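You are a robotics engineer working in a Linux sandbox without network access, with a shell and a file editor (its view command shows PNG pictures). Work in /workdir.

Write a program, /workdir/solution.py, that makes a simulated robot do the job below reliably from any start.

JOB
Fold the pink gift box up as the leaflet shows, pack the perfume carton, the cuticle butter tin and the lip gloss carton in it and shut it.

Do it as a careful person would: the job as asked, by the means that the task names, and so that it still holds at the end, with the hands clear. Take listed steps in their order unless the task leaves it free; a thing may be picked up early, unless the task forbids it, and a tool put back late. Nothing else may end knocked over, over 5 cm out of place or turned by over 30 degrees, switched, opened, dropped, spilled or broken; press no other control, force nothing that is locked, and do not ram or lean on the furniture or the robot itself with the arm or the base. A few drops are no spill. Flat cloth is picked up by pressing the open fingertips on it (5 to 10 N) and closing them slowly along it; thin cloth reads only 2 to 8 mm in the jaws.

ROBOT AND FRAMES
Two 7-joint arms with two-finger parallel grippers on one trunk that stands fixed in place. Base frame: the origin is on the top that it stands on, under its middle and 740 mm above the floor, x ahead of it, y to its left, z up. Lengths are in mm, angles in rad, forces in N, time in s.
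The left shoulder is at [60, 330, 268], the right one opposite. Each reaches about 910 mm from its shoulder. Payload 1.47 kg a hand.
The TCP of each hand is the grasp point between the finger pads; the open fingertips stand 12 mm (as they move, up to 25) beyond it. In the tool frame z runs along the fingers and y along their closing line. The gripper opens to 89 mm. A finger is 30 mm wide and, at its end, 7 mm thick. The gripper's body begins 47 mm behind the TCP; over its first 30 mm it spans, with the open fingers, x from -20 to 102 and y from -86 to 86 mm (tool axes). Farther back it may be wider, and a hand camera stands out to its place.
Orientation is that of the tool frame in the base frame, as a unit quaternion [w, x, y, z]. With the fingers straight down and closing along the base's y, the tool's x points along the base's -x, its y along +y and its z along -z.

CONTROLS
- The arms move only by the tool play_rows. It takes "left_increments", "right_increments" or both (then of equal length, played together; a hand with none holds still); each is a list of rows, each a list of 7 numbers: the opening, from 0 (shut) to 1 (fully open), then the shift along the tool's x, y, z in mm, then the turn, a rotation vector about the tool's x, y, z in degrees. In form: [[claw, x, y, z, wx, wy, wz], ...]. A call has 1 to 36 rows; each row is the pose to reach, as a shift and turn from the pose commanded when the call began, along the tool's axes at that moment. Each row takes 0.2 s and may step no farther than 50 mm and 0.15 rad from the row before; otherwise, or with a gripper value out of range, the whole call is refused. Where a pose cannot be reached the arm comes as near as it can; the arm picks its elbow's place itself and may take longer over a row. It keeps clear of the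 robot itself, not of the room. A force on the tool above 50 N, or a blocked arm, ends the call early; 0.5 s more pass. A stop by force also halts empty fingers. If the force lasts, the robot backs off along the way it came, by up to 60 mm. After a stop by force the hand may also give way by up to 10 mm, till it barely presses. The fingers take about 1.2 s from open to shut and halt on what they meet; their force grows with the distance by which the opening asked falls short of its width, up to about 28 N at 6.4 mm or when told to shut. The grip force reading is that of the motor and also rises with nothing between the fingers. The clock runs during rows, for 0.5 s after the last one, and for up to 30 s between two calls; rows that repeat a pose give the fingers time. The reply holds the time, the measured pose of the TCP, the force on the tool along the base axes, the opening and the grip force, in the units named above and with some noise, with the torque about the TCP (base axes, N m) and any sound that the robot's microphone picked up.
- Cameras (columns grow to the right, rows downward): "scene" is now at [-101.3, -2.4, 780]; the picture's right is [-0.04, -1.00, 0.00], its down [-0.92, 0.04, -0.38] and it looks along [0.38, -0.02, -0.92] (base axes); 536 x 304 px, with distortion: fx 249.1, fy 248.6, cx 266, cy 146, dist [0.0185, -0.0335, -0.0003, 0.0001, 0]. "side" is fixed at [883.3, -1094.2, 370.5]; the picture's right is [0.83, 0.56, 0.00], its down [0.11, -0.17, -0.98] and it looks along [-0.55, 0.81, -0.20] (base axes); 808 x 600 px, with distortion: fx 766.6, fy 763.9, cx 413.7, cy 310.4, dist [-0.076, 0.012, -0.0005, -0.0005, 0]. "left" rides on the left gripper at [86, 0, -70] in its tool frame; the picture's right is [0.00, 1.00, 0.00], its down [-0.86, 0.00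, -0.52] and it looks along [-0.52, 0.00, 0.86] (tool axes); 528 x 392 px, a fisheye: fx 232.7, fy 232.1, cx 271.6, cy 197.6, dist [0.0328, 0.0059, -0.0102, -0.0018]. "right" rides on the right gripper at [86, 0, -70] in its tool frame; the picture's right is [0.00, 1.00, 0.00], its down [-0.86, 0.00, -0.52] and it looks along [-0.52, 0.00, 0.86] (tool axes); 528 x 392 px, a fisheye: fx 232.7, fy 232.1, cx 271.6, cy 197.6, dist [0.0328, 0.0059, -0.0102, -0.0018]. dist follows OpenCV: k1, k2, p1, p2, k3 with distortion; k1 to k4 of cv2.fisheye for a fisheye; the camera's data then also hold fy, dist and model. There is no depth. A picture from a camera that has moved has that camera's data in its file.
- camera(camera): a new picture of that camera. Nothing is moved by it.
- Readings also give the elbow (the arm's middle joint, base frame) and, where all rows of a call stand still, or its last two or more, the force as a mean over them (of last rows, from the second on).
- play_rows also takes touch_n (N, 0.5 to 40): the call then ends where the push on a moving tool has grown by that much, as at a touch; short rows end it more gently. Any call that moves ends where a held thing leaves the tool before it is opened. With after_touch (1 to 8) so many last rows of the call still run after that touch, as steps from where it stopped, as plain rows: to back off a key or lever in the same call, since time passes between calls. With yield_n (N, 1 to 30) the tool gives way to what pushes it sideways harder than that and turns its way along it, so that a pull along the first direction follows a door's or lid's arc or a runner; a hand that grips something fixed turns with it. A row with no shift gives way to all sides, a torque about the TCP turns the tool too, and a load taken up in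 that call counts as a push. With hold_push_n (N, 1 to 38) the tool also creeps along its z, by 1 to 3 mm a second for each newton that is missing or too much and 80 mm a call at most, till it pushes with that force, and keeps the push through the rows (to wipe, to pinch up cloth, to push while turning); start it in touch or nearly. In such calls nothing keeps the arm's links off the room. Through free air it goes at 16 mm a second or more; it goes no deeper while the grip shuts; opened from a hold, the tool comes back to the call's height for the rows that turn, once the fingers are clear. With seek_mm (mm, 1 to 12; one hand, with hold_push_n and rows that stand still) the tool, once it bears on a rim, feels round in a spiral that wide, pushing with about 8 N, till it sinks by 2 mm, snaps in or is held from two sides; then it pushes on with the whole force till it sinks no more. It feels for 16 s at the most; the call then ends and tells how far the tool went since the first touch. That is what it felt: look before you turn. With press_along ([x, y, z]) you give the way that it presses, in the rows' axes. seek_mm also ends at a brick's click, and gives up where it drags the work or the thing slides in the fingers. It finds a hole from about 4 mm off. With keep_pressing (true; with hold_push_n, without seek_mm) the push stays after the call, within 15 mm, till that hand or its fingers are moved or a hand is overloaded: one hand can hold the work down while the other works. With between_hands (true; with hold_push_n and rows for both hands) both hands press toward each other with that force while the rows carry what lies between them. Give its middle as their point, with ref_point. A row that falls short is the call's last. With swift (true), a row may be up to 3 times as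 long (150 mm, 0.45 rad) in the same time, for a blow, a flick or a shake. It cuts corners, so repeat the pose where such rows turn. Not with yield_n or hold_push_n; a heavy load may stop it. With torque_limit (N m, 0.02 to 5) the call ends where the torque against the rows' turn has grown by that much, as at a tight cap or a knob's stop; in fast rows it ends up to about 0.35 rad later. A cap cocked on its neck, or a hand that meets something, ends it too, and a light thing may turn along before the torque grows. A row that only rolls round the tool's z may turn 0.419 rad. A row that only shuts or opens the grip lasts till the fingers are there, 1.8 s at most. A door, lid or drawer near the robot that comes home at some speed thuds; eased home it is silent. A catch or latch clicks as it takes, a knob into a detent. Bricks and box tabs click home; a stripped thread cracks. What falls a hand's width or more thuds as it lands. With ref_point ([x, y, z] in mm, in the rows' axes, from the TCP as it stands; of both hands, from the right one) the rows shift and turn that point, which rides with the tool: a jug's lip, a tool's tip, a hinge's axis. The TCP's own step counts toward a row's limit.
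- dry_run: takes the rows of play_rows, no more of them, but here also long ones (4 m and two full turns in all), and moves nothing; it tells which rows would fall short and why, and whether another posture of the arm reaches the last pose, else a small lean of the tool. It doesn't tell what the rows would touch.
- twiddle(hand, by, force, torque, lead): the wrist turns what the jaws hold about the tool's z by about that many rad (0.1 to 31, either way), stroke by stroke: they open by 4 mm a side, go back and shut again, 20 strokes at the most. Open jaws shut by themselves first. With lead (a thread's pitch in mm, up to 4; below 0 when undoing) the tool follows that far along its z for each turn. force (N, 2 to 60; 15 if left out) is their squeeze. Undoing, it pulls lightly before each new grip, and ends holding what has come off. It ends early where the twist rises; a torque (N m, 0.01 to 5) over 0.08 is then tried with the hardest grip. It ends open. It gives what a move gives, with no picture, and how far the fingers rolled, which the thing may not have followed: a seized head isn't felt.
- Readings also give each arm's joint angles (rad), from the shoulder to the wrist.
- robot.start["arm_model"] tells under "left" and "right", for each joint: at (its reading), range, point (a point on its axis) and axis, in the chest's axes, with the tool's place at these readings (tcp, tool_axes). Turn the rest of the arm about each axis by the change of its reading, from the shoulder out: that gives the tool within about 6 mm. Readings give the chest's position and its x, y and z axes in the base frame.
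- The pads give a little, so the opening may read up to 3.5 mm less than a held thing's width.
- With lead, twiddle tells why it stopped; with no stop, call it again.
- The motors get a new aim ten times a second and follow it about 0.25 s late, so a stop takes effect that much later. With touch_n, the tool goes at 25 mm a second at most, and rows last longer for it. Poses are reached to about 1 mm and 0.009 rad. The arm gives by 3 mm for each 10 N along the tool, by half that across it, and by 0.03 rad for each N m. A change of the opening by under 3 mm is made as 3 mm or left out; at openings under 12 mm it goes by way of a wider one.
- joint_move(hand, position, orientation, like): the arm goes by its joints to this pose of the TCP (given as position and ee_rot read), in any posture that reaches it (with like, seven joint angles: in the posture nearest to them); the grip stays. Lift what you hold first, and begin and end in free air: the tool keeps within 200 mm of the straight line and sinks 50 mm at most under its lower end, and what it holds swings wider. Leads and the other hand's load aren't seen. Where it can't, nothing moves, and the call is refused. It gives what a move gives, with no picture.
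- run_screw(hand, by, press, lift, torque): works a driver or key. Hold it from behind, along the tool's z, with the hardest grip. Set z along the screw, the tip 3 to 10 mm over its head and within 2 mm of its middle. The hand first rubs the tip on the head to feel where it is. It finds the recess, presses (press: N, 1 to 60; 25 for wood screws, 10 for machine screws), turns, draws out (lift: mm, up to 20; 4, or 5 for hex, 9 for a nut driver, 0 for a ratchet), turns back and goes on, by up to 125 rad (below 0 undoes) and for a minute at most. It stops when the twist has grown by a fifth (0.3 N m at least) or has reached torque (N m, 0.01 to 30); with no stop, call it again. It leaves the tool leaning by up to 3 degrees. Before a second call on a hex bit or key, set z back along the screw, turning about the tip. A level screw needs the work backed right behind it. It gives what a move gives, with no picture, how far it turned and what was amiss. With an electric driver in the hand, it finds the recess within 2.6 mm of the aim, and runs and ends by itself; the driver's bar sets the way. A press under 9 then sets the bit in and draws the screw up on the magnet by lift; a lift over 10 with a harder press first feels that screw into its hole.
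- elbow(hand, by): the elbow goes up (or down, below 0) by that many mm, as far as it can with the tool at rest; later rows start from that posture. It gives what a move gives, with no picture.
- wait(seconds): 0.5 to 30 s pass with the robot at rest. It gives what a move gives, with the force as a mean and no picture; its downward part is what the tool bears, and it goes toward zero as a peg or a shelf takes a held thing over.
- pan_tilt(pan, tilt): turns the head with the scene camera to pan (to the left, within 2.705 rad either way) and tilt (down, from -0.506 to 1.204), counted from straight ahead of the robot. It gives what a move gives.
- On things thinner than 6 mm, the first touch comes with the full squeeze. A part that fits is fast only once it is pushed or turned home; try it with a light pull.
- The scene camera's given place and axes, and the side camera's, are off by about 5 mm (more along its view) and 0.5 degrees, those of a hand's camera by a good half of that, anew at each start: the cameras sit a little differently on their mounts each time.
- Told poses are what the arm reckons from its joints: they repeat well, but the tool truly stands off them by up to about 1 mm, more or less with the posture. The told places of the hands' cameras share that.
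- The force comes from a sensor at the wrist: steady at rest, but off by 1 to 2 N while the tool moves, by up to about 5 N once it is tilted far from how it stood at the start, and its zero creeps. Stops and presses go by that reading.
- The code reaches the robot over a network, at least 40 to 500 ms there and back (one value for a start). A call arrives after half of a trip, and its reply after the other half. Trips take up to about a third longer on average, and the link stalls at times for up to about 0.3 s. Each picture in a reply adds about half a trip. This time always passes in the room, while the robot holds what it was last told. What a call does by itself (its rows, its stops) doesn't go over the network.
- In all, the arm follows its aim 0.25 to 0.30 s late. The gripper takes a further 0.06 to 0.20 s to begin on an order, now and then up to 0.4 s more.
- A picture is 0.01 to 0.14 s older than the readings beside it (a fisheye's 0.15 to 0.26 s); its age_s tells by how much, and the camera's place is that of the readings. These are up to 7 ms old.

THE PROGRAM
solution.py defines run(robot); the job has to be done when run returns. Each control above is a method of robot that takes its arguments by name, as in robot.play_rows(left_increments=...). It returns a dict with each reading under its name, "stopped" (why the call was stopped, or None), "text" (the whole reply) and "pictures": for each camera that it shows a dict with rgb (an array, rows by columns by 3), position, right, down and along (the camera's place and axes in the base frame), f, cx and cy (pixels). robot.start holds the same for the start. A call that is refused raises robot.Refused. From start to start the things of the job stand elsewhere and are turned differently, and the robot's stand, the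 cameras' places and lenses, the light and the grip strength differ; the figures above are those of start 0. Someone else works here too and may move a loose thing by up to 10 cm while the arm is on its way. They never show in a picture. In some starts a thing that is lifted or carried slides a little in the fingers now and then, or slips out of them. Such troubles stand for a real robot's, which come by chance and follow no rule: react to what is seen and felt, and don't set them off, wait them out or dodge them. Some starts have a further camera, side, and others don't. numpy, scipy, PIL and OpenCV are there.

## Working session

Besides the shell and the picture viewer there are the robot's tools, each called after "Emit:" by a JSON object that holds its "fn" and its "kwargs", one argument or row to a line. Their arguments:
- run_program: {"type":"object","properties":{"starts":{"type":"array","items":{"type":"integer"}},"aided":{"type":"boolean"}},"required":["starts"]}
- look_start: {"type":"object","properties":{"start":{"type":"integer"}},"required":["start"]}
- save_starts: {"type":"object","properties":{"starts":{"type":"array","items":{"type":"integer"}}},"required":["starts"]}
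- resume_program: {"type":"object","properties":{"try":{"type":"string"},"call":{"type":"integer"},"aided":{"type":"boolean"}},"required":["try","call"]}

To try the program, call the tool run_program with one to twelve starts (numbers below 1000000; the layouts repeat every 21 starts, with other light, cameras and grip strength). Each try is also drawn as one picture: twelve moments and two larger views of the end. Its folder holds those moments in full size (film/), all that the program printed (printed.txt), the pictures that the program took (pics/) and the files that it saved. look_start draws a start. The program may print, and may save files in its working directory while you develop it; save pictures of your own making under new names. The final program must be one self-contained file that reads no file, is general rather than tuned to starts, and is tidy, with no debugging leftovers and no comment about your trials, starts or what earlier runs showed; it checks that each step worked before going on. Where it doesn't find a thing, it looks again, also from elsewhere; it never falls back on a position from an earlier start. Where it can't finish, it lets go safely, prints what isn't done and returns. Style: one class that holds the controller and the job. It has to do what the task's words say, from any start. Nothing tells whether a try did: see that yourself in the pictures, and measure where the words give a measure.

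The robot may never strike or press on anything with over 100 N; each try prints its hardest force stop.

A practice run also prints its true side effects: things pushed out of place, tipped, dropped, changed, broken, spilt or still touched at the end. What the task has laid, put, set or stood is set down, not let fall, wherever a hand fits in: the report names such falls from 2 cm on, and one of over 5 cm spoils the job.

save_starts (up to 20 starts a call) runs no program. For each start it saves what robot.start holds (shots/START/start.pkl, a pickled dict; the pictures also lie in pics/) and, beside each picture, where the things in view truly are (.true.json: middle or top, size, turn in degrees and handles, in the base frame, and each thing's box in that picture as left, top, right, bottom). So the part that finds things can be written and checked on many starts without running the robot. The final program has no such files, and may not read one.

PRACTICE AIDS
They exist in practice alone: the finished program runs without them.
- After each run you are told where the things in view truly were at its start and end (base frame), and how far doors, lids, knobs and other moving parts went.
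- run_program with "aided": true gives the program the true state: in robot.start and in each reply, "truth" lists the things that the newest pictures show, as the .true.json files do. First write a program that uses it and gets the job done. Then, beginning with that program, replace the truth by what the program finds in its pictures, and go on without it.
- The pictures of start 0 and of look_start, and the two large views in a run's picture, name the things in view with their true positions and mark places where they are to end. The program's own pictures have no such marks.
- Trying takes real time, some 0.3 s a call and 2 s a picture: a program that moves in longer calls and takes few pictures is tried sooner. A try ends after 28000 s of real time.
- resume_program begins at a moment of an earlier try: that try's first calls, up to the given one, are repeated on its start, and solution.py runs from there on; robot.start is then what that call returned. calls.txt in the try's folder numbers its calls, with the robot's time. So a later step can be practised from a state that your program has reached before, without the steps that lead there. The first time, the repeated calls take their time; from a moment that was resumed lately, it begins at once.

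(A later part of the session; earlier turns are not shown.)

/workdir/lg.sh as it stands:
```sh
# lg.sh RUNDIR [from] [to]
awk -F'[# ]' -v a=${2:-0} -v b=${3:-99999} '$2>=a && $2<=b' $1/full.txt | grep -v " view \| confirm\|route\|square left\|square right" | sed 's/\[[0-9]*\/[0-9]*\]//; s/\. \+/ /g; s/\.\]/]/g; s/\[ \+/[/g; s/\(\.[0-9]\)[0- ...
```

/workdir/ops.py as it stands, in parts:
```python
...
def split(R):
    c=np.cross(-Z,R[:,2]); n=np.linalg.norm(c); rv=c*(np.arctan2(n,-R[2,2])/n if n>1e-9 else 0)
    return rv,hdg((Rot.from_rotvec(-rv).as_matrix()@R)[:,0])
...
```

Emit:
{"fn": "run_program", "kwargs": {
  "starts": [21,24,31,36,29,28,33,27],
  "aided": true
}}

```text
start 21: the program ran to its end; ended at 1830 s after 632 calls; force stops 1, the hardest at 50 N; side effects: none; picture: runs/072_start21/film.png
truly, at the start (base frame, mm): pink gift box middle [195.0, -210.0, 2.0], turned 90.0 degrees; perfume carton middle [242.0, 240.0, 13.0], turned -6.0 degrees; pink gift box inside top [191.0, -210.0, 3.0], turned 90.0 degrees; cuticle butter tin middle [234.0, 160.0, 13.0], turned -6.0 degrees; lip gloss carton middle [249.0, 309.0, 13.0], turned -6.0 degrees; pink gift box right front ear middle [279.0, -96.0, 2.0], turned to -0.0 degrees (shut 90.0, open 0.0); pink gift box front wall middle [281.0, -210.0, 2.0], turned to 0.0 degrees (shut 90.0, open 0.0); present tray middle [241.0, 230.0, 5.0], turned -6.0 degrees; pink gift box right outer wall middle [195.0, -85.0, 2.0], turned to -0.0 degrees (shut 90.0, open 0.0); pink gift box right wall top middle [194.0, -51.0, 2.0], turned to 0.0 degrees (shut 90.0, open 0.0); pink gift box left front ear middle [280.0, -324.0, 2.0], turned to -0.0 degrees (shut 90.0, open 0.0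); pink gift box right inner wall middle [194.0, -16.0, 2.0], turned to 0.0 degrees (shut 90.0, open 0.0); pink gift box left outer wall middle [196.0, -335.0, 2.0], turned to -0.0 degrees (shut 90.0, open 0.0); pink gift box right back ear middle [111.0, -97.0, 2.0], turned to 0.0 degrees (shut 90.0, open 0.0); pink gift box back wall middle [110.0, -211.0, 2.0], turned to -0.0 degrees (shut 90.0, open 0.0)
truly, at the end (base frame, mm): pink gift box middle [261.0, -82.0, 2.0], turned 135.0 degrees; perfume carton middle [242.0, 240.0, 13.0], turned -6.0 degrees; pink gift box inside top [258.0, -85.0, 3.0], turned 135.0 degrees; cuticle butter tin middle [234.0, 160.0, 13.0], turned -6.0 degrees; lip gloss carton middle [249.0, 309.0, 13.0], turned -6.0 degrees; pink gift box tuck flap middle [210.0, -133.0, 194.0], turned to 25.4 degrees (shut 90.0, open 0.0); pink gift box front wall middle [302.0, -41.0, 33.0], turned to 82.9 degrees (shut 90.0, open 0.0); pink gift box right front ear middle [221.0, 8.0, 34.0], turned to 84.2 degrees (shut 90.0, open 0.0); pink gift box lid middle [210.0, -133.0, 116.0], turned to 0.1 degrees (shut 90.0, open 0.0); pink gift box right lid wing middle [136.0, -58.0, 116.0], turned to 0.2 degrees (shut 90.0, open 0.0); pink gift box left front ear middle [352.0, -124.0, 34.0], turned to 80.2 degrees (shut 90.0, open 0.0); pink gift box right back ear middle [170.0, -41.0, 35.0], turned to 81.6 degrees (shut 90.0, open 0.0); pink gift box left lid wing middle [284.0, -207.0, 116.0], turned to 0.2 degrees (shut 90.0, open 0.0); pink gift box right outer wall middle [173.0, 7.0, 2.0], turned to 0.0 degrees (shut 90.0, open 0.0); pink gift box back wall middle [219.0, -124.0, 33.0], turned to 80.9 degrees (shut 90.0, open 0.0); present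 tray middle [241.0, 230.0, 5.0], turned -6.0 degrees
truly, parts that move: pink gift box right front ear turns from 90 (shut) to 0 (open) degrees: -0 at the start, -10.8 to 142.4 on the way, 84.2 at the end; pink gift box front wall turns from 90 (shut) to 0 (open) degrees: 0 at the start, 0 to 140.2 on the way, 82.9 at the end; pink gift box right outer wall turns from 90 (shut) to 0 (open) degrees: -0 at the start, -0 to 1.2 on the way, 0 at the end; pink gift box right wall top turns from 90 (shut) to 0 (open) degrees: 0 at the start, 0 to 0.2 on the way, 0.1 at the end; pink gift box left front ear turns from 90 (shut) to 0 (open) degrees: -0 at the start, -10.8 to 135.7 on the way, 80.2 at the end; pink gift box right inner wall turns from 90 (shut) to 0 (open) degrees: 0 at the start, 0 to 0 on the way, -0 at the end; pink gift box left outer wall turns from 90 (shut) to 0 (open) degrees: -0 at the start, -0.3 to 0.6 on the way, 0 at the end; pink gift box right back ear turns from 90 (shut) to 0 (open) degrees: 0 at the start, -0.9 to 139.4 on the way, 81.6 at the end

start 24: the program ran to its end; ended at 299 s after 88 calls; force stops 0; side effects: none; picture: runs/072_start24/film.png
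truly, at the start (base frame, mm): pink gift box middle [98.0, -140.0, 2.0], turned -87.0 degrees; perfume carton middle [205.0, -554.0, 13.0], turned 116.0 degrees; pink gift box inside top [102.0, -140.0, 3.0], turned -87.0 degrees; cuticle butter tin middle [277.0, -519.0, 13.0], turned 116.0 degrees; lip gloss carton middle [142.0, -585.0, 13.0], turned 116.0 degrees; gift box leaflet middle [482.0, -169.0, 133.0], turned -89.0 degrees; pink gift box tuck flap middle [347.0, -126.0, 2.0], turned to -0.0 degrees (shut 90.0, open 0.0); present tray middle [214.0, -550.0, 5.0], turned 116.0 degrees; pink gift box left lid wing middle [262.0, -26.0, 2.0], turned to 0.0 degrees (shut 90.0, open 0.0); pink gift box lid middle [267.0, -131.0, 2.0], turned to -0.0 degrees (shut 90.0, open 0.0); pink gift box right lid wing middle [273.0, -236.0, 2.0], turned to 0.0 degrees (shut 90.0, open 0.0); pink gift box back wall middle [184.0, -136.0, 2.0], turned to -0.0 degrees (shut 90.0, open 0.0); pink gift box left back ear middle [176.0, -22.0, 2.0], turned to 0.0 degrees (shut 90.0, open 0.0); pink gift box right inner wall middle [109.0, -334.0, 2.0], turned to 0.0 degrees (shut 90.0, open 0.0); pink gift box right back ear middle [188.0, -249.0, 2.0], turned to 0.0 degrees (shut 90.0, open 0.0); pink gift box right wall top middle [107.0, -300.0, 2.0], turned to 0.0 degrees (shut 90.0, open 0.0)
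truly, at the end (base frame, mm): pink gift box middle [98.0, 119.0, 2.0], turned 173.0 degrees; perfume carton middle [205.0, -554.0, 13.0], turned 116.0 degrees; pink gift box inside top [97.0, 115.0, 3.0], turned 173.0 degrees; cuticle butter tin middle [277.0, -519.0, 13.0], turned 116.0 degrees; lip gloss carton middle [142.0, -585.0, 13.0], turned 116.0 degrees; pink gift box left front ear middle [220.0, 190.0, 2.0], turned to 0.2 degrees (shut 90.0, open 0.0); pink gift box left wall top middle [256.0, 101.0, 2.0], turned to 0.0 degrees (shut 90.0, open 0.0); pink gift box left outer wall middle [222.0, 105.0, 2.0], turned to 0.0 degrees (shut 90.0, open 0.0); pink gift box left inner wall middle [290.0, 97.0, 2.0], turned to -0.0 degrees (shut 90.0, open 0.0); pink gift box left back ear middle [201.0, 23.0, 2.0], turned to 0.0 degrees (shut 90.0, open 0.0); pink gift box front wall middle [107.0, 204.0, 2.0], turned to -0.0 degrees (shut 90.0, open 0.0); pink gift box back wall middle [88.0, 34.0, 2.0], turned to 0.0 degrees (shut 90.0, open 0.0); pink gift box left lid wing middle [183.0, -61.0, 2.0], turned to -0.0 degrees (shut 90.0, open 0.0); pink gift box right front ear middle [-6.0, 216.0, 2.0], turned to 0.0 degrees (shut 90.0, open 0.0); pink gift box lid middle [78.0, -49.0, 2.0], turned to 0.0 degrees (shut 90.0, open 0.0); pink gift box right outer wall middle [-27.0, 134.0, 2.0], turned to -0.0 degrees (shut 90.0, open 0.0)
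truly, parts that move: pink gift box tuck flap turns from 90 (shut) to 0 (open) degrees: -0 at the start, -0 to 0.1 on the way, 0.1 at the end; pink gift box left lid wing turns from 90 (shut) to 0 (open) degrees: 0 at the start, 0 to 0 on the way, -0 at the end; pink gift box lid turns from 90 (shut) to 0 (open) degrees: -0 at the start, -0 to -0 on the way, 0 at the end; pink gift box right lid wing turns from 90 (shut) to 0 (open) degrees: 0 at the start, 0 to 0 on the way, 0 at the end; pink gift box back wall turns from 90 (shut) to 0 (open) degrees: -0 at the start, -0 to -0 on the way, 0 at the end; pink gift box left back ear turns from 90 (shut) to 0 (open) degrees: 0 at the start, 0 to 0.1 on the way, 0 at the end; pink gift box right inner wall turns from 90 (shut) to 0 (open) degrees: 0 at the start, 0 to 0 on the way, 0 at the end; pink gift box right back ear turns from 90 (shut) to 0 (open) degrees: 0 at the start, 0 to 0 on the way, 0 at the end

start 31: the program ran to its end; ended at 2005 s after 752 calls; force stops 2, the hardest at 50 N; side effects: none; picture: runs/072_start31/film.png
truly, at the start (base frame, mm): pink gift box middle [117.0, -132.0, 2.0], turned 82.0 degrees; perfume carton middle [372.0, 78.0, 13.0], turned 108.0 degrees; pink gift box inside top [113.0, -131.0, 3.0], turned 82.0 degrees; cuticle butter tin middle [448.0, 103.0, 13.0], turned 108.0 degrees; lip gloss carton middle [305.0, 56.0, 13.0], turned 108.0 degrees; present tray middle [381.0, 81.0, 5.0], turned 108.0 degrees; pink gift box left front ear middle [184.0, -256.0, 2.0], turned to -0.0 degrees (shut 90.0, open 0.0); pink gift box front wall middle [202.0, -144.0, 2.0], turned to 0.0 degrees (shut 90.0, open 0.0); pink gift box right front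 ear middle [216.0, -31.0, 2.0], turned to -0.0 degrees (shut 90.0, open 0.0); pink gift box right inner wall middle [145.0, 61.0, 2.0], turned to 0.0 degrees (shut 90.0, open 0.0); pink gift box right wall top middle [140.0, 27.0, 2.0], turned to 0.0 degrees (shut 90.0, open 0.0); pink gift box left outer wall middle [99.0, -255.0, 2.0], turned to -0.0 degrees (shut 90.0, open 0.0); pink gift box left wall top middle [95.0, -290.0, 2.0], turned to 0.0 degrees (shut 90.0, open 0.0); pink gift box right outer wall middle [135.0, -8.0, 2.0], turned to -0.0 degrees (shut 90.0, open 0.0); pink gift box left inner wall middle [90.0, -324.0, 2.0], turned to 0.0 degrees (shut 90.0, open 0.0)
truly, at the end (base frame, mm): pink gift box middle [210.0, -155.0, 2.0], turned 115.0 degrees; perfume carton middle [364.0, 86.0, 13.0], turned 104.0 degrees; pink gift box inside top [206.0, -157.0, 3.0], turned 115.0 degrees; cuticle butter tin middle [442.0, 106.0, 13.0], turned 104.0 degrees; lip gloss carton middle [297.0, 69.0, 13.0], turned 104.0 degrees; pink gift box right lid wing middle [98.0, -91.0, 115.0], turned to 0.2 degrees (shut 90.0, open 0.0); pink gift box front wall middle [262.0, -131.0, 33.0], turned to 83.9 degrees (shut 90.0, open 0.0); pink gift box left front ear middle [280.0, -225.0, 34.0], turned to 82.5 degrees (shut 90.0, open 0.0); pink gift box left inner wall middle [254.0, -250.0, 69.0], turned to 74.2 degrees (shut 90.0, open 0.0); pink gift box right front ear middle [202.0, -56.0, 34.0], turned to 81.2 degrees (shut 90.0, open 0.0); pink gift box tuck flap middle [139.0, -187.0, 194.0], turned to 24.2 degrees (shut 90.0, open 0.0); pink gift box right inner wall middle [129.0, 21.0, 2.0], turned to -0.1 degrees (shut 90.0, open 0.0); pink gift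 box left wall top middle [266.0, -276.0, 54.0], turned to 32.1 degrees (shut 90.0, open 0.0); pink gift box right wall top middle [143.0, -10.0, 2.0], turned to 1.1 degrees (shut 90.0, open 0.0); pink gift box right outer wall middle [158.0, -41.0, 2.0], turned to 0.0 degrees (shut 90.0, open 0.0); present tray middle [374.0, 89.0, 5.0], turned 104.0 degrees
truly, parts that move: pink gift box left front ear turns from 90 (shut) to 0 (open) degrees: -0 at the start, -14.6 to 140 on the way, 82.5 at the end; pink gift box front wall turns from 90 (shut) to 0 (open) degrees: 0 at the start, 0 to 142 on the way, 83.9 at the end; pink gift box right front ear turns from 90 (shut) to 0 (open) degrees: -0 at the start, -14.6 to 137.3 on the way, 81.2 at the end; pink gift box right inner wall turns from 90 (shut) to 0 (open) degrees: 0 at the start, -0.1 to 0 on the way, -0.1 at the end; pink gift box right wall top turns from 90 (shut) to 0 (open) degrees: 0 at the start, 0 to 1.2 on the way, 1.1 at the end; pink gift box left outer wall turns from 90 (shut) to 0 (open) degrees: -0 at the start, -0.1 to 90.5 on the way, 51.5 at the end; pink gift box left wall top turns from 90 (shut) to 0 (open) degrees: 0 at the start, -0.9 to 63.2 on the way, 32.1 at the end; pink gift box right outer wall turns from 90 (shut) to 0 (open) degrees: -0 at the start, -0 to 2 on the way, 0 at the end

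start 36: the program ran to its end; ended at 1675 s after 614 calls; force stops 0; side effects: gift right dust is still touched; gift scent is still touched; picture: runs/072_start36/film.png
truly, at the start (base frame, mm): pink gift box middle [209.0, -132.0, 2.0], turned 101.0 degrees; perfume carton middle [111.0, 189.0, 13.0], turned 90.0 degrees; pink gift box inside top [205.0, -133.0, 3.0], turned 101.0 degrees; cuticle butter tin middle [191.0, 188.0, 13.0], turned 90.0 degrees; lip gloss carton middle [41.0, 189.0, 13.0], turned 90.0 degrees; pink gift box front wall middle [292.0, -115.0, 2.0], turned to 0.0 degrees (shut 90.0, open 0.0); pink gift box left front ear middle [314.0, -227.0, 2.0], turned to -0.0 degrees (shut 90.0, open 0.0); pink gift box right front ear middle [269.0, -4.0, 2.0], turned to -0.0 degrees (shut 90.0, open 0.0); present tray middle [121.0, 189.0, 5.0], turned 90.0 degrees; pink gift box left outer wall middle [234.0, -255.0, 2.0], turned to -0.0 degrees (shut 90.0, open 0.0); pink gift box right outer wall middle [184.0, -10.0, 2.0], turned to -0.0 degrees (shut 90.0, open 0.0); pink gift box left wall top middle [240.0, -289.0, 2.0], turned to 0.0 degrees (shut 90.0, open 0.0); pink gift box right inner wall middle [170.0, 58.0, 2.0], turned to 0.0 degrees (shut 90.0, open 0.0)
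truly, at the end (base frame, mm): pink gift box middle [220.0, -79.0, 48.0], turned 99.0 degrees; perfume carton middle [124.0, 119.0, 148.0], turned 88.0 degrees; pink gift box inside top [217.0, -79.0, 45.0], turned 99.0 degrees; cuticle butter tin middle [191.0, 188.0, 13.0], turned 90.0 degrees; lip gloss carton middle [41.0, 189.0, 13.0], turned 90.0 degrees; pink gift box right wall top middle [152.0, 1.0, 79.0], turned to 94.6 degrees (shut 90.0, open 0.0); pink gift box right front ear middle [194.0, 8.0, 89.0], turned to 89.5 degrees (shut 90.0, open 0.0); pink gift box right outer wall middle [178.0, 9.0, 63.0], turned to 89.6 degrees (shut 90.0, open 0.0); pink gift box right inner wall middle [179.0, 2.0, 63.0], turned to 84.7 degrees (shut 90.0, open 0.0); pink gift box right lid wing middle [72.0, 3.0, 43.0], turned to 0.5 degrees (shut 90.0, open 0.0); pink gift box right back ear middle [165.0, 4.0, 36.0], turned to 89.5 degrees (shut 90.0, open 0.0); present tray middle [121.0, 189.0, 5.0], turned 90.0 degrees; pink gift box front wall middle [220.0, -79.0, 110.0], turned to 90.1 degrees (shut 90.0, open 0.0); pink gift box lid middle [89.0, -100.0, 43.0], turned to -17.2 degrees (shut 90.0, open 0.0); pink gift box back wall middle [166.0, -88.0, 16.0], turned to 89.7 degrees (shut 90.0, open 0.0); pink gift box tuck flap middle [16.0, -112.0, 69.0], turned to 22.1 degrees (shut 90.0, open 0.0)
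truly, parts that move: pink gift box front wall turns from 90 (shut) to 0 (open) degrees: 0 at the start, 0 to 140.1 on the way, 90.1 at the end; pink gift box left front ear turns from 90 (shut) to 0 (open) degrees: -0 at the start, -10.6 to 139.6 on the way, 89.5 at the end; pink gift box right front ear turns from 90 (shut) to 0 (open) degrees: -0 at the start, -10.6 to 140.1 on the way, 89.5 at the end; pink gift box left outer wall turns from 90 (shut) to 0 (open) degrees: -0 at the start, -0 to 90.4 on the way, 89.6 at the end; pink gift box right outer wall turns from 90 (shut) to 0 (open) degrees: -0 at the start, -0 to 90.4 on the way, 89.6 at the end; pink gift box left wall top turns from 90 (shut) to 0 (open) degrees: 0 at the start, -1 to 94.9 on the way, 93.5 at the end; pink gift box right inner wall turns from 90 (shut) to 0 (open) degrees: 0 at the start, -0.1 to 107.8 on the way, 84.7 at the end; pink gift box right wall top turns from 90 (shut) to 0 (open) degrees: 0 at the start, 0 to 97.9 on the way, 94.6 at the end

start 29: the program ran to its end; ended at 1872 s after 681 calls; force stops 2, the hardest at 50 N; side effects: none; picture: runs/072_start29/film.png
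truly, at the start (base frame, mm): pink gift box middle [162.0, 44.0, 2.0], turned 72.0 degrees; perfume carton middle [137.0, 498.0, 13.0], turned -71.0 degrees; pink gift box inside top [159.0, 45.0, 3.0], turned 72.0 degrees; cuticle butter tin middle [62.0, 472.0, 13.0], turned -71.0 degrees; lip gloss carton middle [203.0, 521.0, 13.0], turned -71.0 degrees; pink gift box front wall middle [244.0, 18.0, 2.0], turned to 0.0 degrees (shut 90.0, open 0.0); pink gift box right front ear middle [277.0, 127.0, 2.0], turned to -0.0 degrees (shut 90.0, open 0.0); pink gift box left front ear middle [208.0, -90.0, 2.0], turned to -0.0 degrees (shut 90.0, open 0.0); present tray middle [128.0, 495.0, 5.0], turned -71.0 degrees; pink gift box right outer wall middle [200.0, 163.0, 2.0], turned to -0.0 degrees (shut 90.0, open 0.0); pink gift box right wall top middle [211.0, 197.0, 2.0], turned to 0.0 degrees (shut 90.0, open 0.0); pink gift box right inner wall middle [221.0, 229.0, 2.0], turned to 0.0 degrees (shut 90.0, open 0.0); pink gift box left outer wall middle [125.0, -75.0, 2.0], turned to -0.0 degrees (shut 90.0, open 0.0); pink gift box left wall top middle [114.0, -108.0, 2.0], turned to 0.0 degrees (shut 90.0, open 0.0)
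truly, at the end (base frame, mm): pink gift box middle [208.0, -65.0, 2.0], turned 98.0 degrees; perfume carton middle [137.0, 498.0, 13.0], turned -71.0 degrees; pink gift box inside top [204.0, -66.0, 3.0], turned 98.0 degrees; cuticle butter tin middle [62.0, 472.0, 13.0], turned -71.0 degrees; lip gloss carton middle [203.0, 521.0, 13.0], turned -71.0 degrees; pink gift box left inner wall middle [233.0, -250.0, 25.0], turned to 6.9 degrees (shut 90.0, open 0.0); pink gift box tuck flap middle [125.0, -76.0, 193.0], turned to 25.3 degrees (shut 90.0, open 0.0); pink gift box right lid wing middle [116.0, 29.0, 114.0], turned to 0.3 degrees (shut 90.0, open 0.0); pink gift box left wall top middle [230.0, -223.0, 3.0], turned to 32.3 degrees (shut 90.0, open 0.0); pink gift box left front ear middle [254.0, -153.0, 34.0], turned to 81.9 degrees (shut 90.0, open 0.0); pink gift box lid middle [130.0, -76.0, 114.0], turned to -0.2 degrees (shut 90.0, open 0.0); pink gift box left lid wing middle [144.0, -180.0, 114.0], turned to 0.2 degrees (shut 90.0, open 0.0); pink gift box left outer wall middle [225.0, -189.0, 2.0], turned to -0.0 degrees (shut 90.0, open 0.0); pink gift box right front ear middle [229.0, 33.0, 34.0], turned to 79.5 degrees (shut 90.0, open 0.0); pink gift box left back ear middle [183.0, -165.0, 36.0], turned to 75.9 degrees (shut 90.0, open 0.0); pink gift box right back ear middle [158.0, 23.0, 36.0], turned to 79.0 degrees (shut 90.0, open 0.0)
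truly, parts that move: pink gift box front wall turns from 90 (shut) to 0 (open) degrees: 0 at the start, 0 to 141.5 on the way, 83.9 at the end; pink gift box right front ear turns from 90 (shut) to 0 (open) degrees: -0 at the start, -13.7 to 135 on the way, 79.5 at the end; pink gift box left front ear turns from 90 (shut) to 0 (open) degrees: -0 at the start, -13.7 to 138.9 on the way, 81.9 at the end; pink gift box right outer wall turns from 90 (shut) to 0 (open) degrees: -0 at the start, -0.1 to 2.5 on the way, 0 at the end; pink gift box right wall top turns from 90 (shut) to 0 (open) degrees: 0 at the start, -0.9 to 0.2 on the way, 0.2 at the end; pink gift box right inner wall turns from 90 (shut) to 0 (open) degrees: 0 at the start, 0 to 1 on the way, 0.2 at the end; pink gift box left outer wall turns from 90 (shut) to 0 (open) degrees: -0 at the start, -1.4 to 1.1 on the way, -0 at the end; pink gift box left wall top turns from 90 (shut) to 0 (open) degrees: 0 at the start, 0 to 42.2 on the way, 32.3 at the end

start 28: the program ran to its end; ended at 1803 s after 808 calls; force stops 0; side effects: gift right front ear is still touched; picture: runs/072_start28/film.png
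truly, at the start (base frame, mm): pink gift box middle [42.0, -169.0, 2.0], turned -84.0 degrees; perfume carton middle [57.0, -566.0, 13.0], turned -173.0 degrees; pink gift box inside top [46.0, -169.0, 3.0], turned -84.0 degrees; cuticle butter tin middle [48.0, -487.0, 13.0], turned -173.0 degrees; lip gloss carton middle [65.0, -636.0, 13.0], turned -173.0 degrees; pink gift box tuck flap middle [290.0, -142.0, 2.0], turned to -0.0 degrees (shut 90.0, open 0.0); gift box leaflet middle [442.0, -303.0, 133.0], turned -93.0 degrees; pink gift box left lid wing middle [200.0, -46.0, 2.0], turned to 0.0 degrees (shut 90.0, open 0.0); pink gift box lid middle [211.0, -151.0, 2.0], turned to -0.0 degrees (shut 90.0, open 0.0); present tray middle [56.0, -556.0, 5.0], turned -173.0 degrees; pink gift box right lid wing middle [222.0, -255.0, 2.0], turned to 0.0 degrees (shut 90.0, open 0.0); pink gift box left back ear middle [114.0, -47.0, 2.0], turned to 0.0 degrees (shut 90.0, open 0.0); pink gift box back wall middle [127.0, -160.0, 2.0], turned to -0.0 degrees (shut 90.0, open 0.0)
truly, at the end (base frame, mm): pink gift box middle [159.0, -82.0, 2.0], turned -168.0 degrees; perfume carton middle [57.0, -566.0, 13.0], turned -173.0 degrees; pink gift box inside top [160.0, -86.0, 3.0], turned -168.0 degrees; cuticle butter tin middle [48.0, -487.0, 13.0], turned -173.0 degrees; lip gloss carton middle [65.0, -636.0, 13.0], turned -173.0 degrees; pink gift box left front ear middle [258.0, -2.0, 31.0], turned to -0.5 degrees (shut 90.0, open 0.0); pink gift box front wall middle [147.0, -26.0, 33.0], turned to 83.8 degrees (shut 90.0, open 0.0); pink gift box left outer wall middle [281.0, -55.0, 2.0], turned to -0.0 degrees (shut 90.0, open 0.0); pink gift box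 left wall top middle [315.0, -48.0, 2.0], turned to 0.0 degrees (shut 90.0, open 0.0); pink gift box left inner wall middle [348.0, -41.0, 2.0], turned to -0.0 degrees (shut 90.0, open 0.0); pink gift box right front ear middle [55.0, -22.0, 29.0], turned to -93.9 degrees (shut 90.0, open 0.0); pink gift box left back ear middle [288.0, -140.0, 2.0], turned to 0.5 degrees (shut 90.0, open 0.0); pink gift box back wall middle [177.0, -166.0, 2.0], turned to 0.0 degrees (shut 90.0, open 0.0); pink gift box right outer wall middle [37.0, -109.0, 2.0], turned to 0.0 degrees (shut 90.0, open 0.0); pink gift box left lid wing middle [298.0, -225.0, 2.0], turned to 0.3 degrees (shut 90.0, open 0.0); pink gift box lid middle [195.0, -248.0, 2.0], turned to -0.0 degrees (shut 90.0, open 0.0)
truly, parts that move: pink gift box tuck flap turns from 90 (shut) to 0 (open) degrees: -0 at the start, -0 to 46.2 on the way, 22 at the end; pink gift box left lid wing turns from 90 (shut) to 0 (open) degrees: 0 at the start, 0 to 0.6 on the way, 0.3 at the end; pink gift box lid turns from 90 (shut) to 0 (open) degrees: -0 at the start, -0 to 0.1 on the way, -0 at the end; pink gift box right lid wing turns from 90 (shut) to 0 (open) degrees: 0 at the start, 0 to 0.8 on the way, 0.1 at the end; pink gift box left back ear turns from 90 (shut) to 0 (open) degrees: 0 at the start, 0 to 1.1 on the way, 0.5 at the end; pink gift box back wall turns from 90 (shut) to 0 (open) degrees: -0 at the start, -0.1 to 0.3 on the way, 0 at the end; pink gift box right back ear turns from 90 (shut) to 0 (open) degrees: 0 at the start, -0.1 to 1.2 on the way, 0.2 at the end; pink gift box right outer wall turns from 90 (shut) to 0 (open) degrees: -0 at the start, -0 to 0.3 on the way, 0 at the end

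start 33: the program ran to its end; ended at 2825 s after 1045 calls; force stops 0; side effects: none; picture: runs/072_start33/film.png
truly, at the start (base frame, mm): pink gift box middle [119.0, -155.0, 2.0], turned -71.0 degrees; perfume carton middle [103.0, -551.0, 13.0], turned 28.0 degrees; pink gift box inside top [123.0, -153.0, 3.0], turned -71.0 degrees; cuticle butter tin middle [141.0, -622.0, 13.0], turned 28.0 degrees; lip gloss carton middle [71.0, -489.0, 13.0], turned 28.0 degrees; gift box leaflet middle [460.0, -269.0, 133.0], turned -108.0 degrees; pink gift box tuck flap middle [355.0, -73.0, 2.0], turned to -0.0 degrees (shut 90.0, open 0.0); pink gift box lid middle [279.0, -99.0, 2.0], turned to -0.0 degrees (shut 90.0, open 0.0); pink gift box right lid wing middle [314.0, -198.0, 2.0], turned to 0.0 degrees (shut 90.0, open 0.0); present tray middle [108.0, -560.0, 5.0], turned 28.0 degrees; pink gift box left lid wing middle [245.0, 0.0, 2.0], turned to 0.0 degrees (shut 90.0, open 0.0); pink gift box back wall middle [200.0, -127.0, 2.0], turned to -0.0 degrees (shut 90.0, open 0.0); pink gift box right back ear middle [236.0, -235.0, 2.0], turned to 0.0 degrees (shut 90.0, open 0.0); pink gift box left back ear middle [162.0, -20.0, 2.0], turned to 0.0 degrees (shut 90.0, open 0.0); pink gift box right outer wall middle [160.0, -273.0, 2.0], turned to -0.0 degrees (shut 90.0, open 0.0); pink gift box right wall top middle [172.0, -306.0, 2.0], turned to 0.0 degrees (shut 90.0, open 0.0)
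truly, at the end (base frame, mm): pink gift box middle [240.0, -114.0, 2.0], turned 60.0 degrees; perfume carton middle [103.0, -551.0, 13.0], turned 28.0 degrees; pink gift box inside top [237.0, -112.0, 3.0], turned 60.0 degrees; cuticle butter tin middle [141.0, -622.0, 13.0], turned 28.0 degrees; lip gloss carton middle [71.0, -489.0, 13.0], turned 28.0 degrees; gift box leaflet middle [460.0, -269.0, 133.0], turned -108.0 degrees; pink gift box back wall middle [166.0, -71.0, 2.0], turned to 0.0 degrees (shut 90.0, open 0.0); pink gift box right front ear middle [370.0, -58.0, 2.0], turned to 0.1 degrees (shut 90.0, open 0.0); pink gift box front wall middle [314.0, -157.0, 2.0], turned to 0.1 degrees (shut 90.0, open 0.0); pink gift box right back ear middle [224.0, 26.0, 2.0], turned to 0.0 degrees (shut 90.0, open 0.0); pink gift box left back ear middle [110.0, -171.0, 2.0], turned to 1.0 degrees (shut 90.0, open 0.0); pink gift box right outer wall middle [303.0, -6.0, 2.0], turned to -0.0 degrees (shut 90.0, open 0.0); pink gift box left outer wall middle [178.0, -223.0, 2.0], turned to -0.0 degrees (shut 90.0, open 0.0); pink gift box lid middle [94.0, -29.0, 2.0], turned to 0.0 degrees (shut 90.0, open 0.0); pink gift box right wall top middle [320.0, 24.0, 2.0], turned to 0.1 degrees (shut 90.0, open 0.0); pink gift box left wall top middle [160.0, -253.0, 2.0], turned to 0.0 degrees (shut 90.0, open 0.0)
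truly, parts that move: pink gift box tuck flap turns from 90 (shut) to 0 (open) degrees: -0 at the start, -0 to 0.4 on the way, 0.3 at the end; pink gift box lid turns from 90 (shut) to 0 (open) degrees: -0 at the start, -0 to 0.1 on the way, 0 at the end; pink gift box right lid wing turns from 90 (shut) to 0 (open) degrees: 0 at the start, 0 to 0.9 on the way, 0.9 at the end; pink gift box left lid wing turns from 90 (shut) to 0 (open) degrees: 0 at the start, 0 to 0.9 on the way, 0.9 at the end; pink gift box back wall turns from 90 (shut) to 0 (open) degrees: -0 at the start, -0.1 to -0 on the way, 0 at the end; pink gift box right back ear turns from 90 (shut) to 0 (open) degrees: 0 at the start, -0.1 to 1.2 on the way, 0 at the end; pink gift box left back ear turns from 90 (shut) to 0 (open) degrees: 0 at the start, -0.1 to 1.3 on the way, 1 at the end; pink gift box right outer wall turns from 90 (shut) to 0 (open) degrees: -0 at the start, -0 to 0.2 on the way, -0 at the end

start 27: the program ran to its end; ended at 2300 s after 727 calls; force stops 2, the hardest at 50 N; side effects: none; picture: runs/072_start27/film.png
truly, at the start (base frame, mm): pink gift box middle [144.0, -140.0, 2.0], turned 71.0 degrees; perfume carton middle [428.0, 42.0, 13.0], turned 142.0 degrees; pink gift box inside top [140.0, -139.0, 3.0], turned 71.0 degrees; cuticle butter tin middle [477.0, 106.0, 13.0], turned 142.0 degrees; lip gloss carton middle [386.0, -13.0, 13.0], turned 142.0 degrees; present tray middle [434.0, 50.0, 5.0], turned 142.0 degrees; pink gift box right inner wall middle [208.0, 43.0, 2.0], turned to 0.0 degrees (shut 90.0, open 0.0); pink gift box right front ear middle [261.0, -61.0, 2.0], turned to -0.0 degrees (shut 90.0, open 0.0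); pink gift box front wall middle [224.0, -169.0, 2.0], turned to 0.0 degrees (shut 90.0, open 0.0); pink gift box right wall top middle [197.0, 10.0, 2.0], turned to 0.0 degrees (shut 90.0, open 0.0); pink gift box left front ear middle [185.0, -276.0, 2.0], turned to -0.0 degrees (shut 90.0, open 0.0); pink gift box right outer wall middle [185.0, -22.0, 2.0], turned to -0.0 degrees (shut 90.0, open 0.0); pink gift box left outer wall middle [102.0, -258.0, 2.0], turned to -0.0 degrees (shut 90.0, open 0.0); pink gift box left wall top middle [90.0, -291.0, 2.0], turned to 0.0 degrees (shut 90.0, open 0.0); pink gift box right back ear middle [102.0, -5.0, 2.0], turned to 0.0 degrees (shut 90.0, open 0.0); pink gift box left inner wall middle [79.0, -323.0, 2.0], turned to 0.0 degrees (shut 90.0, open 0.0)
truly, at the end (base frame, mm): pink gift box middle [202.0, -148.0, 2.0], turned 120.0 degrees; perfume carton middle [437.0, 69.0, 13.0], turned 133.0 degrees; pink gift box inside top [199.0, -150.0, 3.0], turned 120.0 degrees; cuticle butter tin middle [494.0, 124.0, 13.0], turned 133.0 degrees; lip gloss carton middle [386.0, 21.0, 13.0], turned 133.0 degrees; pink gift box tuck flap middle [139.0, -185.0, 194.0], turned to 25.0 degrees (shut 90.0, open 0.0); pink gift box right lid wing middle [87.0, -94.0, 116.0], turned to 0.2 degrees (shut 90.0, open 0.0); pink gift box lid middle [140.0, -184.0, 116.0], turned to 0.0 degrees (shut 90.0, open 0.0); pink gift box left lid wing middle [193.0, -275.0, 116.0], turned to 0.1 degrees (shut 90.0, open 0.0); pink gift box left front ear middle [278.0, -211.0, 34.0], turned to 82.5 degrees (shut 90.0, open 0.0); pink gift box right front ear middle [184.0, -51.0, 34.0], turned to 83.2 degrees (shut 90.0, open 0.0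); pink gift box right back ear middle [124.0, -85.0, 35.0], turned to 79.7 degrees (shut 90.0, open 0.0); pink gift box front wall middle [252.0, -119.0, 33.0], turned to 84.1 degrees (shut 90.0, open 0.0); pink gift box right wall top middle [122.0, -10.0, 2.0], turned to 0.3 degrees (shut 90.0, open 0.0); pink gift box right outer wall middle [139.0, -40.0, 2.0], turned to -0.0 degrees (shut 90.0, open 0.0); pink gift box left back ear middle [220.0, -251.0, 35.0], turned to 69.6 degrees (shut 90.0, open 0.0)
truly, parts that move: pink gift box right inner wall turns from 90 (shut) to 0 (open) degrees: 0 at the start, 0 to 0 on the way, -0 at the end; pink gift box right front ear turns from 90 (shut) to 0 (open) degrees: -0 at the start, -13.6 to 140.3 on the way, 83.2 at the end; pink gift box front wall turns from 90 (shut) to 0 (open) degrees: 0 at the start, 0 to 141.5 on the way, 84.1 at the end; pink gift box right wall top turns from 90 (shut) to 0 (open) degrees: 0 at the start, 0 to 0.4 on the way, 0.3 at the end; pink gift box left front ear turns from 90 (shut) to 0 (open) degrees: -0 at the start, -13.6 to 139.5 on the way, 82.5 at the end; pink gift box right outer wall turns from 90 (shut) to 0 (open) degrees: -0 at the start, -0 to 0.9 on the way, -0 at the end; pink gift box left outer wall turns from 90 (shut) to 0 (open) degrees: -0 at the start, -0.1 to 0.7 on the way, 0.4 at the end; pink gift box left wall top turns from 90 (shut) to 0 (open) degrees: 0 at the start, -1 to 15.9 on the way, 7.2 at the end
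```

```bash
cd /workdir
cat > sm.py <<'EOF'
"""sm.py RUN [from to]: compact story of a run"""
import sys,re
a,b=(int(sys.argv[2]),int(sys.argv[3])) if len(sys.argv)>3 else (0,99999)
out=[]; last=None
for l in open(f'/workdir/runs/{sys.argv[1]}/full.txt'):
    m=re.match(r'#(\d+) \[(\d+)/(\d+)\](\*?) (.*)',l.rstrip())
    if not m: continue
    n,t,c,loud,x=m.groups(); n=int(n); last=(n,t,c)
    if not a<=n<=b: continue
    if x.startswith('STEP'): out.append(f'\n#{n} {x[5:]}:')
    elif x.startswith('PRINT'): out.append(f'<{n} '+re.sub(r'Trying again to [^:]*: |; the commanded pose.*','',x[6:])[:110]+'>')
    elif x.startswith('CRASH'): out.append(x[-400:])
    elif x.startswith('drag'): out.append('t' if not x.endswith(' 0') else 'd')
    elif x.startswith('carry'): out.append('c')
    elif re.match(r'[\d.]+ (left|right) \[',x): s=x.split(); out.append(s[0]+s[1][0])
    elif 'heard' in x or 'leant' in x: out.append(x.strip()[2:40])
s=' '.join(out); s=re.sub(r'(?:[\d.]+[lr] ([dt]) )',r'\1',s)
print(sys.argv[1],'calls/wall/cpu',last,s)
EOF
for k in 21 24 36 28; do python sm.py 072_start$k; done | cut -c1-330
```

```text
072_start21 calls/wall/cpu (631, '2097', '298') 
#34 fold the front wall up: ttddt0.5l 
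#112 bend the tuck flap: 213.8l c 0.1r 
#148 fold the back wall up: 3.1r c 0.0r 
#184 turn a front ear in: 40.1r c 0.0l 
#229 turn a back ear in: 175.8r c 0.1l 
#270 turn a front ear in: 13.5r c 0.0r 
#312 turn a back ear in: 0.0r 
#334 bend a side flap: 0.0r 
#356 roll a side wall in: 0.3r <380 the side walls did not close over the ears> 
#401 roll a side wall in: 3.5r c 0.0r <438 the side walls did not close over the ears> 
#458 roll a side wall in: 3.0r c 0.6r <494 the side walls did not close over the ears> 
#510 roll a side wall in: 3.6r c 0.7r <547 the side walls did not close over the ears> 
#575 roll a side wall in: 3.7r c 0.6r <611 the side walls did not close over the ears> <631 Stopped: could not roll a side wall in. Not done: fold the box up, pack the presents, shut the box.>
072_start24 calls/wall/cpu (87, '309', '84') 
#32 fold the front wall up: tttt<65 there is no free way for the left hand> 
#71 fold the front wall up: t<73 there is no free way for the left hand> 
#76 fold the front wall up: t<77 there is no free way for the left hand> 
#79 fold the front wall up: t<80 there is no free way for the left hand> 
#82 fold the front wall up: t<84 there is no free way for the left hand> <87 Stopped: could not fold the front wall up. Not done: fold the box up, pack the presents, shut the box.>
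072_start36 calls/wall/cpu (614, '1933', '236') 
#34 fold the front wall up: ttt1.1l 
#94 bend the tuck flap: 208.1r c 0.1r 
#127 fold the back wall up: 4.1r c 0.0r 
#163 turn a front ear in: 37.3r c 0.0l 
#202 turn a back ear in: 171.9r c 0.0l 
#247 turn a front ear in: 1.0r c 0.1r 
#290 turn a back ear in: 0.7r 
#315 bend a side flap: 0.1r 
#344 roll a side wall in: 1384.9r c 0.0r heard: click, click 
#400 tip the lid back: 4.4l c 0.1r 
#436 bend a side flap: 4.1l c 0.1l 
#479 roll a side wall in: 2.8l c 0.3l heard: click, click 
#547 pack the perfume carton: 1.2l c <557 there is no free way for the left hand> 
#568 pack the perfume carton: 4.4l c 1.4l c <590 there is no free way for the left hand> <611 Stopped: the box cannot be made out. Not done: pack the presents, shut the box.>
072_start28 calls/wall/cpu (808, '2177', '322') 
#39 fold the front wall up: dddttttttddtddtddttdddtttd7.7r <336 there is no free way for the left hand> 
#338 fold the front wall up: 11.0r <340 there is no free way for the left hand> 
#343 fold the front wall up: td11.0r <366 there is no free way for the left hand> 
#368 fold the front wall up: dtt10.3r 
#433 bend the tuck flap: 154.8r c <434 the right hand fell short> 
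#436 bend the tuck flap: 157.8r c 1.4r c 
#471 fold the back wall up: 88.1r c 228.3r c 230.0r c 10.7r c 10.6r c 10.4r c <538 the box does not come to a place where the hands can work on it> 
#540 fold the back wall up: 13.6r c 13.4r c 13.6r c 13.9r c 13.3r c 13.7r c <607 the box does not come to a place where the hands can work on it> 
#609 fold the back wall up: 17.0r c 16.4r c 16.4r c 16.6r c 16.8r c 16.4r c <671 the box does not come to a place where the hands can work on it> 
#673 fold the back wall up: 20.1r c 19.2r c 19.9r c 19.4r c 19.7r c 19.3r c <738 the box does not come to a place where the hands can work on it> 
#740 fold the back wall up: 22.6r c 22.5r c 23.2r c 22.4r c 22.4r c 22.3r c <806 the box does not come to a place where the hands can work on it> <808 Stopped: could not fold the back wall up. Not done: fold the box up, pack the presents, shut the box.>
```

```bash
cd /workdir && for k in 31 29 33 27; do python sm.py 072_start$k; done | cut -c1-400; W=135 sh lg.sh runs/072_start21 334 440 | grep -v "STEP\|carry\|held thing"
```

```text
072_start31 calls/wall/cpu (751, '2278', '347') 
#39 fold the front wall up: ttddttddd0.9l 
#158 bend the tuck flap: 178.1r c 5.9r c <171 the right hand fell short> 
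#176 bend the tuck flap: 8.8r c 5.5r c 
#214 fold the back wall up: 38.5l c 0.0r 
#259 turn a front ear in: 21.1r c 1.7l c 
#304 turn a back ear in: 129.7r c 2.1r c <330 the right hand fell short> 
#350 turn a back ear in: 5.6r c 2.5r c <378 something is in the way of the right hand> 
#393 turn a front ear in: 5.3l c 0.1r 
#432 turn a back ear in: 0.1r 
#455 bend a side flap: 92.5r c 0.5r 
#501 roll a side wall in: 15.4l c 0.0r <537 the side walls did not close over the ears> 
#562 roll a side wall in: 3.7r c 0.1r <591 the side walls did not close over the ears> 
#615 roll a side wall in: 3.0r c 0.7r 
#669 roll a side wall in: 0.6r 
#713 roll a side wall in: 1.1r c <734 stopped in row 1 (left hand): the force on the tool passed its limit at 50 N (the readings are from after the > <751 Stopped: could not roll a side wall in. Not done: fold the box up, pack the presents, shut the box.>
072_start29 calls/wall/cpu (679, '2149', '330') 
#37 fold the front wall up: tddt1.4r 
#114 bend the tuck flap: 71.8l c 0.1l 
#148 fold the back wall up: 24.1l c 0.1l 
#189 turn a front ear in: 24.8l c 0.4l 
#236 turn a back ear in: 0.3l 
#259 turn a front ear in: 28.2l c 0.4r 
#302 turn a back ear in: 133.1l c 0.3r 
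#353 bend a side flap: 326.8r c 1.5r c 
#394 bend a side flap: 1.7r c 
#424 roll a side wall in: 30.9r c 0.4r <460 the side walls did not close over the ears> 
#486 roll a side wall in: 3.3r c 1.5r c <513 the side walls did not close over the ears> 
#535 roll a side wall in: 4.8r c 2.3r c <575 the side walls did not close over the ears> 
#598 roll a side wall in: 5.0r c 3.1r c <633 the side walls did not close over the ears> 
#657 roll a side wall in: 5.4r c 2.2r c <676 the box is not where it was> <679 Stopped: could not roll a side wall in. Not done: fold the box up, pack the presents, shut the box.>
072_start33 calls/wall/cpu (1045, '2738', '325') 
#17 fold the front wall up: dttttdtdttttttttttttdtd<260 the right hand fell short> 
#262 fold the front wall up: tdtttttt<338 the right hand fell short> 
#342 fold the front wall up: tttdtttttttdttdttttdddtttd<618 the right hand fell short> 
#622 fold the front wall up: tttddddttttdtdttddttttddtddddd<930 the box does not come to a place where the hands can work on it> 
#932 fold the front wall up: ddttttttttd<1041 the right hand fell short> <1045 Stopped: could not fold the front wall up. Not done: fold the box up, pack the presents, shut the box.>
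072_start27 calls/wall/cpu (726, '2561', '344') 
#34 fold the front wall up: ttdtdttdd0.6l 
#149 bend the tuck flap: 158.4r c 5.0r c 
#189 fold the back wall up: 9.9r c 1.3r c 
#226 turn a front ear in: 200.3l c 0.4r 
#275 turn a back ear in: 0.3r 
#303 turn a front ear in: 31.4l c 0.0r 
#344 turn a back ear in: 20.9r c 0.0r 
#384 bend a side flap: 36.1r c 0.0r 
#427 roll a side wall in: 2.0r c 0.0r <463 the side walls did not close over the ears> 
#479 roll a side wall in: 3.0r c 0.0r <516 the side walls did not close over the ears> 
#548 roll a side wall in: 3.0r c 0.3r <583 the side walls did not close over the ears> 
#604 roll a side wall in: 3.3r c 0.6r <637 the side walls did not close over the ears> 
#663 roll a side wall in: 3.5r c 0.7r <699 the side walls did not close over the ears> <726 Stopped: could not roll a side wall in. Not done: fold the box up, pack the presents, shut the box.>
#334  look 3 0.8 [303 -198 90] err u-0.7 v-0.8 y-0.4 back=72-0 be-=80+1 w-=0+0
#334  0.0 right [303.8 -198.7   89.6] None
#356  look 3 0.8 [304 -197 90] err u-2.3 v-2.2 y-0.4 i-=28-5
#356  0.3 right [306.2 -199.3   89.6] None
#366  square 18.5 [0.4 -6.7 -5.3] | fe+=98 be+=98 front=87 back=77 | l[1 6 25] r[0 -1 0] [304 -199 89]
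#368  raised | fe+=92 be+=92 o+=1 be-=80 front=93 back=91 | l[6 4 25] r[0 -0 0] [304 -200 89]
#369  ridge [-84.8  -9.4  69.8] |  | l[6 4 25] r[-0 -0 0] [304 -200 89]
#370  ridge [-83.3  -7.7  65.6] |  | l[7 5 27] r[0 -0 -0] [304 -200 89]
#371  ridge [-81 -6.8  60.5] |  | l[5 4 25] r[0 0 1] [304 -200 89]
#372  ridge [-79.8  -7.9  59.6] |  | l[5 3 25] r[-0 -0 0] [304 -200 89]
#374  off | i-=43 | l[6 3 28] r[0 -1 0] [305 -201 89]
#377  rolled | fe-=93 | l[4 1 26] r[0 -0 0] [305 -202 90]
#378  shut 3.2 | fe-=91 | l[4 2 26] r[-5 -1 1] [306 -202 90]
#380  centred 2.8 [-93 -10.4  12.1] | fe-=90 | l[4 2 26] r[2 -1 1] [305 -202 89]
#380 * PRINT Trying again to roll a side wall in: the side walls did not close over the ears
#401 * look 5 0.8 [305 -201 90] err u-1.1 v-2.3 y-0.4 front=83+1 back=81-0 lid=0+0 fe+=84-2 be+=82+1 fe-=80+2 be-=80-1 o-=0-2 t-=1+24 i
#401  3.5 right [307.3 -202.1   89.6] None
#413 * look 1 0.7 [220 -138 105] err u-0.3 v-3.4 y-0.8 back=77+3 t-=1+24 i-=42-23
#413  0.0 right [223.3 -137.4  104.2] None
#423  square 7.9 [2.1  -2.6 -15.1] | fe+=90 be+=90 front=93 back=92 | l[6 1 26] r[0 -2 0] [221 -140 104]
#425  raised | back=93 | l[4 1 26] r[-0 -1 0] [221 -141 104]
#426  ridge [-84.8  -7.7  68.9] |  | l[4 1 26] r[0 -1 0] [221 -141 104]
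#427  ridge [-83.6  -6.6  64.4] |  | l[4 0 25] r[-0 -1 0] [221 -141 104]
#428  ridge [-81 -6.4  60.4] |  | l[4 1 26] r[0 -0 0] [221 -141 104]
#429  ridge [-79.6  -6.9  58.8] |  | l[4 1 26] r[-0 -0 0] [221 -141 104]
#431  off | i-=45 | l[4 1 26] r[0 -1 0] [221 -141 104]
#434  rolled | fe-=90 | l[2 0 26] r[-2 0 2] [221 -142 104]
#435  shut 3.2 | fe-=91 | l[3 -0 26] r[-10 -1 3] [221 -141 104]
#438  centred 2.8 [-93.6 -10.2  11.8] | fe-=90 | l[3 0 27] r[2 -2 0] [221 -142 104]
#438 * PRINT Trying again to roll a side wall in: the side walls did not close over the ears
```

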